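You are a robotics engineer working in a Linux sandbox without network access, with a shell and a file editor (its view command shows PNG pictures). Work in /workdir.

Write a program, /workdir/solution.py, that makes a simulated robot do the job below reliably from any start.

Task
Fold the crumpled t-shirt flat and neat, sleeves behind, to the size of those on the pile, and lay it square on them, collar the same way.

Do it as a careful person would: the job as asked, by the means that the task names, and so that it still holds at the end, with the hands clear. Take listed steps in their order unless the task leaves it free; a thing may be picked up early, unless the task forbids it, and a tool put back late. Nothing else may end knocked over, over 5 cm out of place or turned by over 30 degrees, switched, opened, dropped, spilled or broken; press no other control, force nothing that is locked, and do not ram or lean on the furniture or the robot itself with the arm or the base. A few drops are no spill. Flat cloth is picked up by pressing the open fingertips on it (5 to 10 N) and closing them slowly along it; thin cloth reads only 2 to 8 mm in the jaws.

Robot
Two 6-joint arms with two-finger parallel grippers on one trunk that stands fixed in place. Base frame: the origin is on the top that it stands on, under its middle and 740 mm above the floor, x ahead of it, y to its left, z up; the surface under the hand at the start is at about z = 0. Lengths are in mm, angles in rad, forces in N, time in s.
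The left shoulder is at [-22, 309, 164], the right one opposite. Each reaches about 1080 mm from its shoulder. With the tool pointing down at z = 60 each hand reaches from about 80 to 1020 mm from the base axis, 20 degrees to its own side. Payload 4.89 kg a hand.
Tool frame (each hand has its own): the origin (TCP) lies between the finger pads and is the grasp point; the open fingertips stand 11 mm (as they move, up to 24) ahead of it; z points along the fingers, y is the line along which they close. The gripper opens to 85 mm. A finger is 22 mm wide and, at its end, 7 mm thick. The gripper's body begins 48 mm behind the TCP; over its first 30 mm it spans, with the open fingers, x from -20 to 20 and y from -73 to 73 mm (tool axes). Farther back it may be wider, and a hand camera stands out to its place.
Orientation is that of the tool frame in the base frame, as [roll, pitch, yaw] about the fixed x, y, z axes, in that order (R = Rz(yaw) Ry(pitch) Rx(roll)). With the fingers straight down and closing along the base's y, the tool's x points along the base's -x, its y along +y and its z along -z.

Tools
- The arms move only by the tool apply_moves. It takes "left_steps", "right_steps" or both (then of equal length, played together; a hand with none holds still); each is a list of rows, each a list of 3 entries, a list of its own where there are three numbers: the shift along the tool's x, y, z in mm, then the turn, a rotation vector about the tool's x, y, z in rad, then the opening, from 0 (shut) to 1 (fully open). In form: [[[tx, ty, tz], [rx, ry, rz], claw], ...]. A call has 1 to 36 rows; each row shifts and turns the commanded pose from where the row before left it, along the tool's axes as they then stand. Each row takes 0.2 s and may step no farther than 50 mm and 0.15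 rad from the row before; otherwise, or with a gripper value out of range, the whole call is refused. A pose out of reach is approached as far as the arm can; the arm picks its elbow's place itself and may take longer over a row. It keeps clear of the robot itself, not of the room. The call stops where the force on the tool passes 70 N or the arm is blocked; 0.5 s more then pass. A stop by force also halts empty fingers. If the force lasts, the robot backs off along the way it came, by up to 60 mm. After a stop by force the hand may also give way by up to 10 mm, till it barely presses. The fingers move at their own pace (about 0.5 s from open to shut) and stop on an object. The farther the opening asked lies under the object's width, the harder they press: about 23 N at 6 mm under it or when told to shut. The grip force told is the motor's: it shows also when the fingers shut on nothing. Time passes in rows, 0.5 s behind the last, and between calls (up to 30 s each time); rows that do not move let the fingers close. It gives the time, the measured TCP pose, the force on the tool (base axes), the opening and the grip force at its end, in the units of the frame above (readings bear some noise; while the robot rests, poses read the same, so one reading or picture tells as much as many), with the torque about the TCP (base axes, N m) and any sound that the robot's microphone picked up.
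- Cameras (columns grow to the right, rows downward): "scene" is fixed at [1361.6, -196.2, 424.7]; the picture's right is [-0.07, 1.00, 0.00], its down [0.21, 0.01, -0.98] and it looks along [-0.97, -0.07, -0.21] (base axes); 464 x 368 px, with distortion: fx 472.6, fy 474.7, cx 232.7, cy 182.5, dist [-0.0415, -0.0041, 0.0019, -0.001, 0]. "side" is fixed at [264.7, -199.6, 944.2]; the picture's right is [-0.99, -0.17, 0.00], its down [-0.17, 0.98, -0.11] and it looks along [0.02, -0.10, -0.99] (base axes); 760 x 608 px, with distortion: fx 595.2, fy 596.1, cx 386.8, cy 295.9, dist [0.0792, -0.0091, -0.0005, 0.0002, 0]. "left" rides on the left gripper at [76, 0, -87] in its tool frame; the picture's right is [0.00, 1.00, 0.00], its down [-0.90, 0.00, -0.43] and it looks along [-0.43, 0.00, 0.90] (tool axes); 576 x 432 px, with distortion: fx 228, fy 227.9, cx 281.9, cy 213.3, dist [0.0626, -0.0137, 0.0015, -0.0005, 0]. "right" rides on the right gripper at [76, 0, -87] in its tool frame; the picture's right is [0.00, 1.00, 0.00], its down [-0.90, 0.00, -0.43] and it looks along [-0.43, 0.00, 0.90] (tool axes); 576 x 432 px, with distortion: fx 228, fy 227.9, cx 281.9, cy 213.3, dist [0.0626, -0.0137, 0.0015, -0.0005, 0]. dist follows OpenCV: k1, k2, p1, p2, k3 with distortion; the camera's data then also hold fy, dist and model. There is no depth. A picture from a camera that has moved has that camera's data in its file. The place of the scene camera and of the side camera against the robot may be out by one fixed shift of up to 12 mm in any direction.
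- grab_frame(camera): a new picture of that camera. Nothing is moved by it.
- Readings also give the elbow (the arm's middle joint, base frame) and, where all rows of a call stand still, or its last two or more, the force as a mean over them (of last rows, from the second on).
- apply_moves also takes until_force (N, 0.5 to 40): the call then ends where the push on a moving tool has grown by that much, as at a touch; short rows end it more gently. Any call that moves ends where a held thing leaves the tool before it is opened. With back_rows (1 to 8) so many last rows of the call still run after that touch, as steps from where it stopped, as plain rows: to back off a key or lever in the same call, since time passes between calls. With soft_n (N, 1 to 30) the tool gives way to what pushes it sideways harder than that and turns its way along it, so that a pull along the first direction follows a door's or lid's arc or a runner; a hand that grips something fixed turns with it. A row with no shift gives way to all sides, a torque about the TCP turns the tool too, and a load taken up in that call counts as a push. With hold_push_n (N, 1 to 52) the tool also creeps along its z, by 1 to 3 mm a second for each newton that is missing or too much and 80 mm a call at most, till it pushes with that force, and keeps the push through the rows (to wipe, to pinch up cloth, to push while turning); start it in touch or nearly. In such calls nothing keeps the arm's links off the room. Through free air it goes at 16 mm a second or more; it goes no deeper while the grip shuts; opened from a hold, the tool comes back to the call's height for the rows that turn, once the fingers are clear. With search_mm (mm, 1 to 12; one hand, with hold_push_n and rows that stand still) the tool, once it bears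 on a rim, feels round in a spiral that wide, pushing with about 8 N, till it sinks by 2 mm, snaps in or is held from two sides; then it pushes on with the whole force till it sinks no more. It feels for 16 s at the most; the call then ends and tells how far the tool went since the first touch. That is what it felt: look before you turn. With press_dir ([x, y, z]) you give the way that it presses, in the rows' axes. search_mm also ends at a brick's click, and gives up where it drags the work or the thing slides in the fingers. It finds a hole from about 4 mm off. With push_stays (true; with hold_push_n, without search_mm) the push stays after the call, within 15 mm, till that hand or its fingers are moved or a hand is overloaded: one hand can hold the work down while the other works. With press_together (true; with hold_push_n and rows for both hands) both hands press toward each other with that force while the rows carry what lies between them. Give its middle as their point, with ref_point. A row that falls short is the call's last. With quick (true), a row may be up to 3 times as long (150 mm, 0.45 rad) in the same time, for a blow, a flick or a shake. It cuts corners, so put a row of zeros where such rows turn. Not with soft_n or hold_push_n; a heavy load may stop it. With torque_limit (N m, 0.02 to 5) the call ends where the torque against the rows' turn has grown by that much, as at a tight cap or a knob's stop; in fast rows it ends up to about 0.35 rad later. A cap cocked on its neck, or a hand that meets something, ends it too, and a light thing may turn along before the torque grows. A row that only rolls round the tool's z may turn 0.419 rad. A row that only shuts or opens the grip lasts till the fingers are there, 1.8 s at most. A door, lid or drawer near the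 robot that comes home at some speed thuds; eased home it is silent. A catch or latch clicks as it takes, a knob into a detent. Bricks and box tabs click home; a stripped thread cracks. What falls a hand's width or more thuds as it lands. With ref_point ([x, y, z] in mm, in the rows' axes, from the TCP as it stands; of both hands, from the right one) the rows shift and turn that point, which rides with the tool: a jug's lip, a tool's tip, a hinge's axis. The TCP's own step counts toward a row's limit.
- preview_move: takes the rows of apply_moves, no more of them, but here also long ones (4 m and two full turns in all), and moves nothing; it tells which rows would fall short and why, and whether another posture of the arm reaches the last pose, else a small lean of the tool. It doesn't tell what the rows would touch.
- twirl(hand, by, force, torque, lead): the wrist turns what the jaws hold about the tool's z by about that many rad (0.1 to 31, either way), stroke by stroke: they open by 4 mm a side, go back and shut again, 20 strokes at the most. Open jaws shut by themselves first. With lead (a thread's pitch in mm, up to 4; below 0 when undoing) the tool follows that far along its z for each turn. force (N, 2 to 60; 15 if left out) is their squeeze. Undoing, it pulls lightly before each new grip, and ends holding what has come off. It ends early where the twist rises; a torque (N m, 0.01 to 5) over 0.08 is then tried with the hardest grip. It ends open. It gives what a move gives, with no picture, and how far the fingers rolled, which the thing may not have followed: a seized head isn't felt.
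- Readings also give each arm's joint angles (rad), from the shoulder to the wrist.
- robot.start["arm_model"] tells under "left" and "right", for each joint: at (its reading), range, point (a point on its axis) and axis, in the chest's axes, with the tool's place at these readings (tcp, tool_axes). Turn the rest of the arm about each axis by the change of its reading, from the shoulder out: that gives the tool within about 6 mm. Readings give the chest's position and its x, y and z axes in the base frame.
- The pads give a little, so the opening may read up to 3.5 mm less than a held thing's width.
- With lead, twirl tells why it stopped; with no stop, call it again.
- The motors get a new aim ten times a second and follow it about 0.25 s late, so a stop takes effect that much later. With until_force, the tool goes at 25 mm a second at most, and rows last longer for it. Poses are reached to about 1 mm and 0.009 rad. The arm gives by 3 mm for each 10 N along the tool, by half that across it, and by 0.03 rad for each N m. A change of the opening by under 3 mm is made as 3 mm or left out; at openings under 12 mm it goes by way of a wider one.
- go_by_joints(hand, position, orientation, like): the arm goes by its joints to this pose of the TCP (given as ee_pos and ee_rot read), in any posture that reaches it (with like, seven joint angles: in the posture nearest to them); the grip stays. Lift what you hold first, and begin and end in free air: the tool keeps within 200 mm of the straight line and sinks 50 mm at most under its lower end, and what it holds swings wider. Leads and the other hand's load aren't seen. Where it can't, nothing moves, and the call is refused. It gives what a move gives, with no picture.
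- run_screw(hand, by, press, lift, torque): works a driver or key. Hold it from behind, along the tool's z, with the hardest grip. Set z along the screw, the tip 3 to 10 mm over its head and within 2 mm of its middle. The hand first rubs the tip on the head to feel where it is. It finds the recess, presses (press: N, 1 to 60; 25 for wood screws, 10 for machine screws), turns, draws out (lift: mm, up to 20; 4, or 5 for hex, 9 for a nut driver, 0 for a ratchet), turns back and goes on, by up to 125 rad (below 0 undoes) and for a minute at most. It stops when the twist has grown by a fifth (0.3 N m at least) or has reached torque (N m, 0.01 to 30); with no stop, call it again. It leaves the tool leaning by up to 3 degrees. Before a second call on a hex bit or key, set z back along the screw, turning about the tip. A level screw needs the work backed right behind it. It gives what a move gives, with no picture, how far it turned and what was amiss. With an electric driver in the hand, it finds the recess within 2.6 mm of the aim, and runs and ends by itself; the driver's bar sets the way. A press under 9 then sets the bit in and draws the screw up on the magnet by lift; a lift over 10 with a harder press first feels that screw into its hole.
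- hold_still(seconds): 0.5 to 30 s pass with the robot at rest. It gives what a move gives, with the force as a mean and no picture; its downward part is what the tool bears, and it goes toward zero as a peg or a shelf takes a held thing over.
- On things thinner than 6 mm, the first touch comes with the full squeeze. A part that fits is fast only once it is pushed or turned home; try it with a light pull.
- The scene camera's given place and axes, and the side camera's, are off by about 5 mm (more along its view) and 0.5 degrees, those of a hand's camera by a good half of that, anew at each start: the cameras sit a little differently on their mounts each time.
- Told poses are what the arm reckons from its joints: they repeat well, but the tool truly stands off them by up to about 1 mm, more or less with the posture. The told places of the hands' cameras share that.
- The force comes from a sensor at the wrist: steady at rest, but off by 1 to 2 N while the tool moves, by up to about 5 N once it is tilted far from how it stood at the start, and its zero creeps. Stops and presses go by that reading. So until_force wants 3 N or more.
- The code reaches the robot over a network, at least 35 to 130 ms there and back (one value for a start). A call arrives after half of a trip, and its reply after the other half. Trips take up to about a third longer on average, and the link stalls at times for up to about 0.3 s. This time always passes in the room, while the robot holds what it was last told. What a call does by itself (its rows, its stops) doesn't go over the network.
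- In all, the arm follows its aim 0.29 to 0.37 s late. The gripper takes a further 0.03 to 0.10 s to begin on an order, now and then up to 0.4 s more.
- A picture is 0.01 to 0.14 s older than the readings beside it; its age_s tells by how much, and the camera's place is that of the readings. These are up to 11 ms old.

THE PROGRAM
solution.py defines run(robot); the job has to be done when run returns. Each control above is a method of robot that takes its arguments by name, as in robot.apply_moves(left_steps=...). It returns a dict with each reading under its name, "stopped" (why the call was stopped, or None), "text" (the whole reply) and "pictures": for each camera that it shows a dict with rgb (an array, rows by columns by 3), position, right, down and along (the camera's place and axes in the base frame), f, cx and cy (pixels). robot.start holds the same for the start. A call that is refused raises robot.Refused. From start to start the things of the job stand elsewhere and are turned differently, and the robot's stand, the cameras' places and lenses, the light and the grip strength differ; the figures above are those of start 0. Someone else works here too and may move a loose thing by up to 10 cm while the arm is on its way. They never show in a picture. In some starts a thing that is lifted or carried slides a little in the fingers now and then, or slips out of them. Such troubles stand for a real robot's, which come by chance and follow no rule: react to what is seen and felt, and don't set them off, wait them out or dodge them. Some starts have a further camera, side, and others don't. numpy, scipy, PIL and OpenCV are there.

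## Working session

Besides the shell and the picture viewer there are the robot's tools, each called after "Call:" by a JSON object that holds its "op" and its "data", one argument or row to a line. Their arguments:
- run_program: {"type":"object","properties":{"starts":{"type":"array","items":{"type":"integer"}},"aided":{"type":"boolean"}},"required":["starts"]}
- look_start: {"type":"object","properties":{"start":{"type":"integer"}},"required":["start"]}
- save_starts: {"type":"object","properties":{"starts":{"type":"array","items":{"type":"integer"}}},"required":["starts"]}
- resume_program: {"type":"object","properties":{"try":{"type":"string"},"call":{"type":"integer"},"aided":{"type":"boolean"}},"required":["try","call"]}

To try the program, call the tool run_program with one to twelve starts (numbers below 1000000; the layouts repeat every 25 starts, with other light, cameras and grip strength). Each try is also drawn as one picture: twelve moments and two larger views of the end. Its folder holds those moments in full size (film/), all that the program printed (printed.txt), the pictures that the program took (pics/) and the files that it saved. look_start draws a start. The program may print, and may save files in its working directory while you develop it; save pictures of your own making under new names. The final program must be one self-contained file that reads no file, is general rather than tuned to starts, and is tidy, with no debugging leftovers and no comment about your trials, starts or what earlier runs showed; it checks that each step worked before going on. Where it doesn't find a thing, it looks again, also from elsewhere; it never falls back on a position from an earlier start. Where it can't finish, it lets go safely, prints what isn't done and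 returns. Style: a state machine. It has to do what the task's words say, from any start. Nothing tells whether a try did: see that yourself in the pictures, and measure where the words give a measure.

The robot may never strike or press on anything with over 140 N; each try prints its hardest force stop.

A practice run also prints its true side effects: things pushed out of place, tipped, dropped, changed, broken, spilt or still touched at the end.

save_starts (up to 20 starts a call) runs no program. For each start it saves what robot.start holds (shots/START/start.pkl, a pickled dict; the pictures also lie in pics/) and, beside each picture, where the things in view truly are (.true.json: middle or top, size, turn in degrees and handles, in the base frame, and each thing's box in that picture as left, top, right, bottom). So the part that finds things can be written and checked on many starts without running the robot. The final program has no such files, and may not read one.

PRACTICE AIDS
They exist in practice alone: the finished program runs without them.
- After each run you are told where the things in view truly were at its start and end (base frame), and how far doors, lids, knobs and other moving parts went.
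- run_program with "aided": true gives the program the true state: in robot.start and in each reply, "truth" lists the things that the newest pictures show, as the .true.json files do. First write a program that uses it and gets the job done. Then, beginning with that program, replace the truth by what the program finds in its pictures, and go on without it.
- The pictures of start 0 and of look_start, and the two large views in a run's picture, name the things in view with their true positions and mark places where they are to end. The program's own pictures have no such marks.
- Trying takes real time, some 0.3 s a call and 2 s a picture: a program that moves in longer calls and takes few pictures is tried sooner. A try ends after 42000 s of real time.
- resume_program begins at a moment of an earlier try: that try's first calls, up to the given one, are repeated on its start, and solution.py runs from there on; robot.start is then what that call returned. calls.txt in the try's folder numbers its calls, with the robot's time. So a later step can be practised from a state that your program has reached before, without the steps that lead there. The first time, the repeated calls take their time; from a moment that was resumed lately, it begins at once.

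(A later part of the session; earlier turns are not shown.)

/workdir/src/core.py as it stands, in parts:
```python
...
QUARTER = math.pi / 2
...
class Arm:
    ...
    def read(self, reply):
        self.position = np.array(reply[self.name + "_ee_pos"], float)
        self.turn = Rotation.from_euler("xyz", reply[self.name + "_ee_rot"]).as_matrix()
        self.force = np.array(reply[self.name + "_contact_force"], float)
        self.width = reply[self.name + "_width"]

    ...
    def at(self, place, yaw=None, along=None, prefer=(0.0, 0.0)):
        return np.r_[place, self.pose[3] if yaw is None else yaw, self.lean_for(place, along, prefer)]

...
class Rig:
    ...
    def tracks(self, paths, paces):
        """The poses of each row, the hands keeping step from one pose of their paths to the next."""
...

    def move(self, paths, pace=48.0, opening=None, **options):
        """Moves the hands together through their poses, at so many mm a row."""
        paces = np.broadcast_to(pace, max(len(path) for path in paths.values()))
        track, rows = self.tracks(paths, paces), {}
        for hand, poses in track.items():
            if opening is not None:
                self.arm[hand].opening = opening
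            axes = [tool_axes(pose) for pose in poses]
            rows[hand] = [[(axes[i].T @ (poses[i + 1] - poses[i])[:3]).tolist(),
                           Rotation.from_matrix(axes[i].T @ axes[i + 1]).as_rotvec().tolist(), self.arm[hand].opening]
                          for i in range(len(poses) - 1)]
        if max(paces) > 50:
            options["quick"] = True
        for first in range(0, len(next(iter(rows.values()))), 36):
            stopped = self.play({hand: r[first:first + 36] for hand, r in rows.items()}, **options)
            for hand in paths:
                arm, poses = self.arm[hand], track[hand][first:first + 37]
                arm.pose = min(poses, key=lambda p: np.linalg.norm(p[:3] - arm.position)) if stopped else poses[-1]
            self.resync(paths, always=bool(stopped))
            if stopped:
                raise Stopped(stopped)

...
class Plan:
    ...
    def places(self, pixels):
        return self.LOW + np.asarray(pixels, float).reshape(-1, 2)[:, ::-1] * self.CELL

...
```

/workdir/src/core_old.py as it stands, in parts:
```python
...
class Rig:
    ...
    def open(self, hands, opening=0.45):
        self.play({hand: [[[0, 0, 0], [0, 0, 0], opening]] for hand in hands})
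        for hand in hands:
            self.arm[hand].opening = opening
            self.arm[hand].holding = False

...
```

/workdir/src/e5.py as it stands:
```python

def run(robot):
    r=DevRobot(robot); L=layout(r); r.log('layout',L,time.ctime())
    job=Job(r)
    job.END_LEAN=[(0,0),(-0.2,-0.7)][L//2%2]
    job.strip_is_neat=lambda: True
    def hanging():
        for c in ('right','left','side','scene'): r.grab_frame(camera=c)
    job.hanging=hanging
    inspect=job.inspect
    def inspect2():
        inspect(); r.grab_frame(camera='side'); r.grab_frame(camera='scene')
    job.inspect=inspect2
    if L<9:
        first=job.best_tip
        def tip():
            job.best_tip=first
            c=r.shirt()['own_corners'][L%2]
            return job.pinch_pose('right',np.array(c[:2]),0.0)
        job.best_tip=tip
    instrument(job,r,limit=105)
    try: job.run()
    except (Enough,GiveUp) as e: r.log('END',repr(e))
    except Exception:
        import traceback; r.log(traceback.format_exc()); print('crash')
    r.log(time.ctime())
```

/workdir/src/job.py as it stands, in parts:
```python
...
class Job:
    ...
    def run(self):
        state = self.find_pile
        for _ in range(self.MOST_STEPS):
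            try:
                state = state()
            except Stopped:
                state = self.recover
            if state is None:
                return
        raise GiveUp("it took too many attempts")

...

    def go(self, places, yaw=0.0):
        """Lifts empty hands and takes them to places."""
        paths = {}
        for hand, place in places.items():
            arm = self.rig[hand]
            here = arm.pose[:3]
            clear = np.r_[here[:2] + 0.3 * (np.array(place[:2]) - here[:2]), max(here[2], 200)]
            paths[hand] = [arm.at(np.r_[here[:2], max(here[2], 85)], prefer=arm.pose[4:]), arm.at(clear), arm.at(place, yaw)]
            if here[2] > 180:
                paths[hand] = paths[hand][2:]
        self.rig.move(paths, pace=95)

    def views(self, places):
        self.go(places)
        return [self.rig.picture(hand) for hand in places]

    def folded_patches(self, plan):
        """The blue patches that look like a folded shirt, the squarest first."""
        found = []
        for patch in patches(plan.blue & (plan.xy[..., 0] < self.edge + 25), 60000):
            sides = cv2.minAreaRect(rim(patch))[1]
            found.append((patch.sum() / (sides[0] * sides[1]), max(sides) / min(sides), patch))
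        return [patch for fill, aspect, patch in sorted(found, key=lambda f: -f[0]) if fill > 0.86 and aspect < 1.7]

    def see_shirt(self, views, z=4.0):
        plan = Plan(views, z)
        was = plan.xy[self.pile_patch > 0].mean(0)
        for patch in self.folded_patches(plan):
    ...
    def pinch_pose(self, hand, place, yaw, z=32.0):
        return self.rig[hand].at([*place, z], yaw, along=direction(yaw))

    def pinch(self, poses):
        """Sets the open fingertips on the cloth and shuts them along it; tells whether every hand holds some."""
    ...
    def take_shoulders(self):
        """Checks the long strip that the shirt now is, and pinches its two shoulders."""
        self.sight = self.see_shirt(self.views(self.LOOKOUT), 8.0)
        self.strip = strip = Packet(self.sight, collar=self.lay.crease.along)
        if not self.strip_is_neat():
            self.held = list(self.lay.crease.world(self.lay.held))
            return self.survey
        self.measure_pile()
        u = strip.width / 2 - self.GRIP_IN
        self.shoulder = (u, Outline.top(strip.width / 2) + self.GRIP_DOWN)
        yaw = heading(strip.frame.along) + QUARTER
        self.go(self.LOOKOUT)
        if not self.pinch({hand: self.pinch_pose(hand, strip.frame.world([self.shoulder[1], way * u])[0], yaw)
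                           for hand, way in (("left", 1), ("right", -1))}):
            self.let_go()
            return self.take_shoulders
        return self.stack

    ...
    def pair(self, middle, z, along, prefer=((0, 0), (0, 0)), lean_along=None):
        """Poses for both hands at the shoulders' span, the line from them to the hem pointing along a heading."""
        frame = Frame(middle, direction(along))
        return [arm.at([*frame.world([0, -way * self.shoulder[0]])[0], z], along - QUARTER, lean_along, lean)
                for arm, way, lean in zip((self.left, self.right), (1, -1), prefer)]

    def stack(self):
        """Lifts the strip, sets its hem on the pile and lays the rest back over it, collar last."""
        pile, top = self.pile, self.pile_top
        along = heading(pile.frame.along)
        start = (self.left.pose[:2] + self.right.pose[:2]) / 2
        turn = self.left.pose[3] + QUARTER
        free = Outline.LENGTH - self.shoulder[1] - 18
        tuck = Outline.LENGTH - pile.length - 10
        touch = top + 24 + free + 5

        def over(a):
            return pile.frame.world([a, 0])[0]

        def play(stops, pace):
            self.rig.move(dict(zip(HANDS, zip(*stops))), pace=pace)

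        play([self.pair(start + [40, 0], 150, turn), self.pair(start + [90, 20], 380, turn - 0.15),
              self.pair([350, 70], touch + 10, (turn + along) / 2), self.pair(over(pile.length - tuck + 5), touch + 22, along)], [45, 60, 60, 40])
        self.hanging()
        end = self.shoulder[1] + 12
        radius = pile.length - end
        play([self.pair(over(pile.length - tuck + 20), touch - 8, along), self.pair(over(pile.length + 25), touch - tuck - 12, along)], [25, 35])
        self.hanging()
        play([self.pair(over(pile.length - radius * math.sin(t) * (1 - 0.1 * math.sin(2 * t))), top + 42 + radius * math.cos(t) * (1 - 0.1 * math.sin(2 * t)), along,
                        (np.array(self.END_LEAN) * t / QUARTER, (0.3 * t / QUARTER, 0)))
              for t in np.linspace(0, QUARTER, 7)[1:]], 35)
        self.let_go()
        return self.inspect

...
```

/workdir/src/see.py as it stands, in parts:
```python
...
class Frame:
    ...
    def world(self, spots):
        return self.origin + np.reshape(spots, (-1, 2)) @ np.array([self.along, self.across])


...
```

```bash
cd /workdir; python3 - <<'E'
import re
s=open('src/core.py').read()
s=s.replace('''    def move(self, paths, pace=48.0, opening=None, **options):''','''    def room(self, paths):
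        """The least gap between the two arms on their way through these poses."""
        track = self.tracks(paths, [60.0] * max(len(path) for path in paths.values()))
        count = len(next(iter(track.values())))
        limbs = [[arm.limbs(pose) for pose in track[hand][1:]] if hand in track else [arm.limbs()] * (count - 1)
                 for hand, arm in self.arm.items()]
        return min(map(clearance, *limbs))

    def move(self, paths, pace=48.0, opening=None, **options):''')
open('src/core.py','w').write(s)
s=open('src/job.py').read()
a=s.index('    def go(self'); b=s.index('    def views(')
s=s[:a]+'''    def go(self, places, yaw=0.0):
        """Lifts empty hands and takes them to places, one after the other where they would meet."""
        paths = {}
        for hand, place in places.items():
            arm = self.rig[hand]
            here = arm.pose[:3]
            clear = np.r_[here[:2] + 0.3 * (np.array(place[:2]) - here[:2]), max(here[2], 200)]
            paths[hand] = [arm.at(np.r_[here[:2], max(here[2], 85)], prefer=arm.pose[4:]), arm.at(clear), arm.at(place, yaw)]
            if here[2] > 180:
                paths[hand] = paths[hand][2:]
        plans = [paths]
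        for hand in paths if len(paths) == 2 else ():
            arm, first = self.rig[hand], paths[hand][:1] if len(paths[hand]) > 1 else []
            outward = arm.at([max(arm.pose[0], 380), arm.pose[1] + 90 * arm.side, max(arm.pose[2], 260)])
            plans.append({**paths, hand: first + [outward, paths[hand][-1]]})
            plans.append({**paths, hand: (first or [arm.pose]) * 3 + paths[hand]})
        self.rig.move(self.roomiest(plans), pace=95)

    def roomiest(self, plans):
        rooms = []
        for plan in plans:
            rooms.append(self.rig.room(plan))
            if rooms[-1] > 35:
                break
        return plans[int(np.argmax(rooms))]

'''+s[b:]
s=s.replace('''        if not self.pinch({hand: self.pinch_pose(hand, strip.frame.world([self.shoulder[1], way * u])[0], yaw)
                           for hand, way in (("left", 1), ("right", -1))}):''','''        if not self.pinch({hand: self.pinch_pose(hand, strip.frame.world([self.shoulder[1], way * u])[0], yaw + roll)
                           for hand, way, roll in (("left", 1, 0), ("right", -1, math.pi))}):''')
s=s.replace('''z], along - QUARTER, lean_along, lean)''','''z], along - way * QUARTER, lean_along, lean)''')
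s=s.replace("(0.3 * t / QUARTER, 0)))","(0, 0.2 * t / QUARTER)))")
open('src/job.py','w').write(s)
E
cat src/core.py src/see.py src/job.py src/dev.py src/e5.py > solution.py; python3 tools/mock.py 0 9; grep -n "survey n=" /tmp/mock0/log.txt | cut -c1-60
```

```text
  POLE 14 draw_out (14, 'right', [193.0, -19.0, 32.0])
  POLE 16 draw_out (14, 'right', [193.0, -19.0, 32.0])
  POLE 73 spread (20, 'left', [125.0, -85.0, 37.0])
  POLE 74 spread (20, 'left', [125.0, -85.0, 37.0])
  ARMS 99 take_shoulders (30, 11, [139.0, -86.0, 193.0], [358.0, -94.0, 193.0])
  POLE 99 take_shoulders (20, 'left', [125.0, -87.0, 44.0])
  ARMS 101 take_shoulders (36, 0, [125.0, -87.0, 32.0], [360.0, -54.0, 32.0])
  POLE 101 take_shoulders (21, 'left', [125.0, -87.0, 32.0])
  ARMS 106 stack (32, 2, [165.0, -87.0, 150.0], [400.0, -54.0, 150.0])
  ARMS 114 stack (25, 16, [238.0, 412.0, 98.0], [238.0, 176.0, 98.0])
  ARMS 115 stack (26, 0, [230.0, 412.0, 73.0], [230.0, 176.0, 73.0])
  ARMS 118 inspect (24, 0, [230.0, 412.0, 85.0], [230.0, 176.0, 85.0])
start 0 sim time 118
  POLE 40 spread (17, 'left', [172.0, 1.0, 37.0])
  POLE 41 spread (17, 'left', [172.0, 1.0, 37.0])
  POLE 72 spread (20, 'left', [125.0, -85.0, 37.0])
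  POLE 73 spread (20, 'left', [125.0, -85.0, 37.0])
  ARMS 98 take_shoulders (27, 11, [140.0, -87.0, 193.0], [356.0, -96.0, 193.0])
  POLE 98 take_shoulders (22, 'left', [127.0, -88.0, 44.0])
  ARMS 100 take_shoulders (33, 0, [127.0, -88.0, 32.0], [358.0, -56.0, 32.0])
  POLE 100 take_shoulders (23, 'left', [127.0, -88.0, 32.0])
  ARMS 105 stack (29, 2, [167.0, -88.0, 150.0], [398.0, -56.0, 150.0])
start 9 sim time 116
12:#8 [    1] t=10.0 survey n=4  L[300 -80 560] w85.0 F[0.0 
36:#26 [    2] t=43.6 survey n=9  L[300 -80 560] w35.7 F[0.0
50:#35 [    3] t=61.2 survey n=11  L[300 -80 560] w35.7 F[0.
63:#43 [    4] t=77.2 survey n=11  L[300 -80 560] w35.7 F[0.
```

```bash
cd /workdir; python3 - <<'E'
s=open('src/job.py').read()
s=s.replace('''            except Stopped:
                self.pile_top = self.left.position[2] - 19
''','''            except Stopped:
                pass
            self.pile_top = self.left.position[2] - 19
''')
open('src/job.py','w').write(s)
E
cat src/core.py src/see.py src/job.py src/dev.py src/e5.py > solution.py; python3 tools/mock.py 3 | tail -3
```

```text
  POLE 117 take_shoulders (23, 'left', [127.0, -88.0, 32.0])
  ARMS 122 stack (33, 2, [167.0, -88.0, 150.0], [403.0, -55.0, 150.0])
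start 3 sim time 134
```

Call:
{"op": "run_program", "data": {
  "starts": [0,1,2,3,4,5,6,8,9,10,11,12],
  "aided": true
}}

```text
start 0: the program ran to its end; ended at 109 s after 50 calls; force stops 0; side effects: none; picture: runs/008_start0/film.png
truly, at the start (base frame, mm): blue work t-shirt middle [309.0, -197.0, 16.0], its own corners (two of the hem, then the upper outer ends) [[358.0, -182.0, 36.0], [266.0, -102.0, 38.0], [250.0, -196.0, 35.0], [386.0, -224.0, 43.0]], the middle of its top edge [216.0, -293.0, 35.0], 30% lying open; folded blue t-shirt middle [347.0, 294.0, 29.0], turned 91.0 degrees
truly, at the end (base frame, mm): blue work t-shirt middle [293.0, -273.0, 6.0], its own corners (two of the hem, then the upper outer ends) [[94.0, -660.0, 2.0], [481.0, -436.0, 7.0], [312.0, 89.0, 11.0], [540.0, -405.0, 1.0]], the middle of its top edge [415.0, -52.0, 2.0], 56% lying open

start 1: the program ran to its end; ended at 108 s after 48 calls; force stops 0; side effects: none; picture: runs/008_start1/film.png
truly, at the start (base frame, mm): blue work t-shirt middle [304.0, -154.0, 16.0], its own corners (two of the hem, then the upper outer ends) [[349.0, -131.0, 36.0], [245.0, -67.0, 38.0], [245.0, -162.0, 35.0], [384.0, -167.0, 43.0]], the middle of its top edge [228.0, -264.0, 35.0], 30% lying open
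truly, at the end (base frame, mm): blue work t-shirt middle [273.0, -263.0, 7.0], its own corners (two of the hem, then the upper outer ends) [[494.0, -407.0, 6.0], [153.0, -634.0, 5.0], [492.0, -322.0, 2.0], [292.0, 38.0, 18.0]], the middle of its top edge [348.0, -47.0, 2.0], 51% lying open

start 2: the program ran to its end; ended at 108 s after 50 calls; force stops 0; side effects: none; picture: runs/008_start2/film.png
truly, at the start (base frame, mm): blue work t-shirt middle [289.0, -202.0, 16.0], its own corners (two of the hem, then the upper outer ends) [[324.0, -165.0, 36.0], [204.0, -140.0, 38.0], [236.0, -230.0, 35.0], [369.0, -187.0, 43.0]], the middle of its top edge [255.0, -331.0, 35.0], 29% lying open; folded blue t-shirt middle [347.0, 294.0, 29.0], turned 91.0 degrees; folded blue t-shirt middle [329.0, 289.0, 9.0], turned 89.0 degrees
truly, at the end (base frame, mm): blue work t-shirt middle [262.0, -349.0, 7.0], its own corners (two of the hem, then the upper outer ends) [[188.0, -664.0, 47.0], [156.0, -366.0, 1.0], [288.0, -7.0, 3.0], [539.0, -442.0, 1.0]], the middle of its top edge [357.0, -108.0, 2.0], 51% lying open

start 3: the program ran to its end; ended at 109 s after 55 calls; force stops 0; side effects: none; picture: runs/008_start3/film.png
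truly, at the start (base frame, mm): blue work t-shirt middle [281.0, -151.0, 16.0], its own corners (two of the hem, then the upper outer ends) [[324.0, -125.0, 36.0], [216.0, -68.0, 38.0], [223.0, -164.0, 35.0], [362.0, -158.0, 43.0]], the middle of its top edge [214.0, -266.0, 35.0], 29% lying open
truly, at the end (base frame, mm): blue work t-shirt middle [279.0, -377.0, 6.0], its own corners (two of the hem, then the upper outer ends) [[517.0, -411.0, 6.0], [289.0, -717.0, 2.0], [506.0, -521.0, 8.0], [208.0, -25.0, 16.0]], the middle of its top edge [386.0, -194.0, 2.0], 52% lying open

start 4: the program ran to its end; ended at 108 s after 55 calls; force stops 0; side effects: none; picture: runs/008_start4/film.png
truly, at the start (base frame, mm): blue work t-shirt middle [270.0, -202.0, 16.0], its own corners (two of the hem, then the upper outer ends) [[303.0, -164.0, 36.0], [183.0, -144.0, 38.0], [218.0, -232.0, 35.0], [349.0, -184.0, 43.0]], the middle of its top edge [242.0, -333.0, 35.0], 29% lying open
truly, at the end (base frame, mm): blue work t-shirt middle [273.0, -285.0, 5.0], its own corners (two of the hem, then the upper outer ends) [[147.0, -719.0, 13.0], [482.0, -424.0, 14.0], [265.0, 70.0, 4.0], [535.0, -368.0, 7.0]], the middle of its top edge [342.0, -44.0, 2.0], 57% lying open

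start 5: the program ran to its end; ended at 103 s after 47 calls; force stops 0; side effects: work tee on the floor; picture: runs/008_start5/film.png
truly, at the start (base frame, mm): blue work t-shirt middle [284.0, -181.0, 16.0], its own corners (two of the hem, then the upper outer ends) [[334.0, -175.0, 36.0], [259.0, -78.0, 38.0], [225.0, -168.0, 35.0], [354.0, -221.0, 43.0]], the middle of its top edge [174.0, -257.0, 35.0], 30% lying open
truly, at the end (base frame, mm): blue work t-shirt middle [586.0, -734.0, -712.0], its own corners (two of the hem, then the upper outer ends) [[591.0, -698.0, -704.0], [688.0, -751.0, -739.0], [567.0, -747.0, -731.0], [624.0, -877.0, -739.0]], the middle of its top edge [557.0, -572.0, -736.0], 18% lying open

start 6: the program ran to its end; ended at 117 s after 59 calls; force stops 0; side effects: none; picture: runs/008_start6/film.png
truly, at the start (base frame, mm): blue work t-shirt middle [298.0, -200.0, 16.0], its own corners (two of the hem, then the upper outer ends) [[346.0, -185.0, 36.0], [253.0, -105.0, 38.0], [238.0, -199.0, 35.0], [374.0, -226.0, 43.0]], the middle of its top edge [205.0, -297.0, 35.0], 30% lying open; folded blue t-shirt middle [346.0, 294.0, 29.0], turned 91.0 degrees; folded blue t-shirt middle [329.0, 289.0, 9.0], turned 89.0 degrees
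truly, at the end (base frame, mm): blue work t-shirt middle [308.0, -368.0, 4.0], its own corners (two of the hem, then the upper outer ends) [[215.0, -735.0, 15.0], [369.0, -695.0, 14.0], [563.0, -198.0, -79.0], [352.0, -224.0, 5.0]], the middle of its top edge [275.0, -70.0, 2.0], 61% lying open

start 8: the program ran to its end; ended at 143 s after 71 calls; force stops 0; side effects: none; picture: runs/008_start8/film.png
truly, at the start (base frame, mm): blue work t-shirt middle [286.0, -156.0, 16.0], its own corners (two of the hem, then the upper outer ends) [[332.0, -136.0, 36.0], [232.0, -66.0, 38.0], [226.0, -161.0, 35.0], [365.0, -174.0, 43.0]], the middle of its top edge [204.0, -262.0, 35.0], 30% lying open; folded blue t-shirt middle [347.0, 294.0, 29.0], turned 91.0 degrees; folded blue t-shirt middle [329.0, 289.0, 9.0], turned 89.0 degrees
truly, at the end (base frame, mm): blue work t-shirt middle [291.0, -358.0, 5.0], its own corners (two of the hem, then the upper outer ends) [[172.0, 80.0, 12.0], [472.0, -247.0, 5.0], [243.0, -717.0, 7.0], [567.0, -255.0, -7.0]], the middle of its top edge [410.0, -587.0, 2.0], 58% lying open

start 9: the program ran to its end; ended at 217 s after 98 calls; force stops 0; side effects: none; picture: runs/008_start9/film.png
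truly, at the start (base frame, mm): blue work t-shirt middle [326.0, -277.0, 16.0], its own corners (two of the hem, then the upper outer ends) [[370.0, -253.0, 36.0], [264.0, -192.0, 38.0], [267.0, -287.0, 35.0], [406.0, -288.0, 43.0]], the middle of its top edge [253.0, -389.0, 35.0], 30% lying open; folded blue t-shirt middle [346.0, 244.0, 29.0], turned 91.0 degrees
truly, at the end (base frame, mm): blue work t-shirt middle [268.0, -430.0, 6.0], its own corners (two of the hem, then the upper outer ends) [[513.0, -410.0, 14.0], [309.0, -733.0, 2.0], [441.0, -657.0, 6.0], [164.0, -33.0, 11.0]], the middle of its top edge [398.0, -291.0, 2.0], 52% lying open

start 10: the program ran to its end; ended at 119 s after 62 calls; force stops 0; side effects: none; picture: runs/008_start10/film.png
truly, at the start (base frame, mm): blue work t-shirt middle [274.0, -186.0, 16.0], its own corners (two of the hem, then the upper outer ends) [[323.0, -172.0, 36.0], [232.0, -90.0, 38.0], [214.0, -184.0, 35.0], [350.0, -213.0, 43.0]], the middle of its top edge [180.0, -281.0, 35.0], 30% lying open; folded blue t-shirt middle [347.0, 294.0, 29.0], turned 91.0 degrees; folded blue t-shirt middle [329.0, 289.0, 9.0], turned 89.0 degrees
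truly, at the end (base frame, mm): blue work t-shirt middle [430.0, -115.0, 31.0], its own corners (two of the hem, then the upper outer ends) [[567.0, -97.0, -9.0], [561.0, -153.0, -34.0], [445.0, -160.0, 1.0], [317.0, -28.0, 1.0]], the middle of its top edge [435.0, -57.0, 4.0], 15% lying open

start 11: the program ran to its end; ended at 365 s after 163 calls; force stops 0; side effects: work tee is still touched; picture: runs/008_start11/film.png
truly, at the start (base frame, mm): blue work t-shirt middle [296.0, -235.0, 16.0], its own corners (two of the hem, then the upper outer ends) [[335.0, -202.0, 36.0], [218.0, -163.0, 38.0], [240.0, -256.0, 35.0], [377.0, -229.0, 43.0]], the middle of its top edge [248.0, -359.0, 35.0], 29% lying open; folded blue t-shirt middle [347.0, 294.0, 29.0], turned 91.0 degrees
truly, at the end (base frame, mm): blue work t-shirt middle [433.0, -434.0, 23.0], its own corners (two of the hem, then the upper outer ends) [[483.0, -249.0, 23.0], [371.0, -136.0, 2.0], [487.0, -219.0, 4.0], [437.0, -767.0, 41.0]], the middle of its top edge [373.0, -523.0, 2.0], 33% lying open; folded blue t-shirt middle [347.0, 294.0, 29.0], turned 91.0 degrees; folded blue t-shirt middle [329.0, 289.0, 9.0], turned 89.0 degrees

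start 12: the program ran to its end; ended at 112 s after 56 calls; force stops 0; side effects: none; picture: runs/008_start12/film.png
truly, at the start (base frame, mm): blue work t-shirt middle [338.0, -174.0, 16.0], its own corners (two of the hem, then the upper outer ends) [[384.0, -154.0, 36.0], [284.0, -84.0, 38.0], [278.0, -179.0, 35.0], [417.0, -192.0, 43.0]], the middle of its top edge [256.0, -280.0, 35.0], 30% lying open
truly, at the end (base frame, mm): blue work t-shirt middle [294.0, -393.0, 6.0], its own corners (two of the hem, then the upper outer ends) [[531.0, -414.0, 5.0], [298.0, -745.0, 2.0], [515.0, -555.0, 10.0], [179.0, -34.0, 17.0]], the middle of its top edge [414.0, -211.0, 2.0], 53% lying open
```

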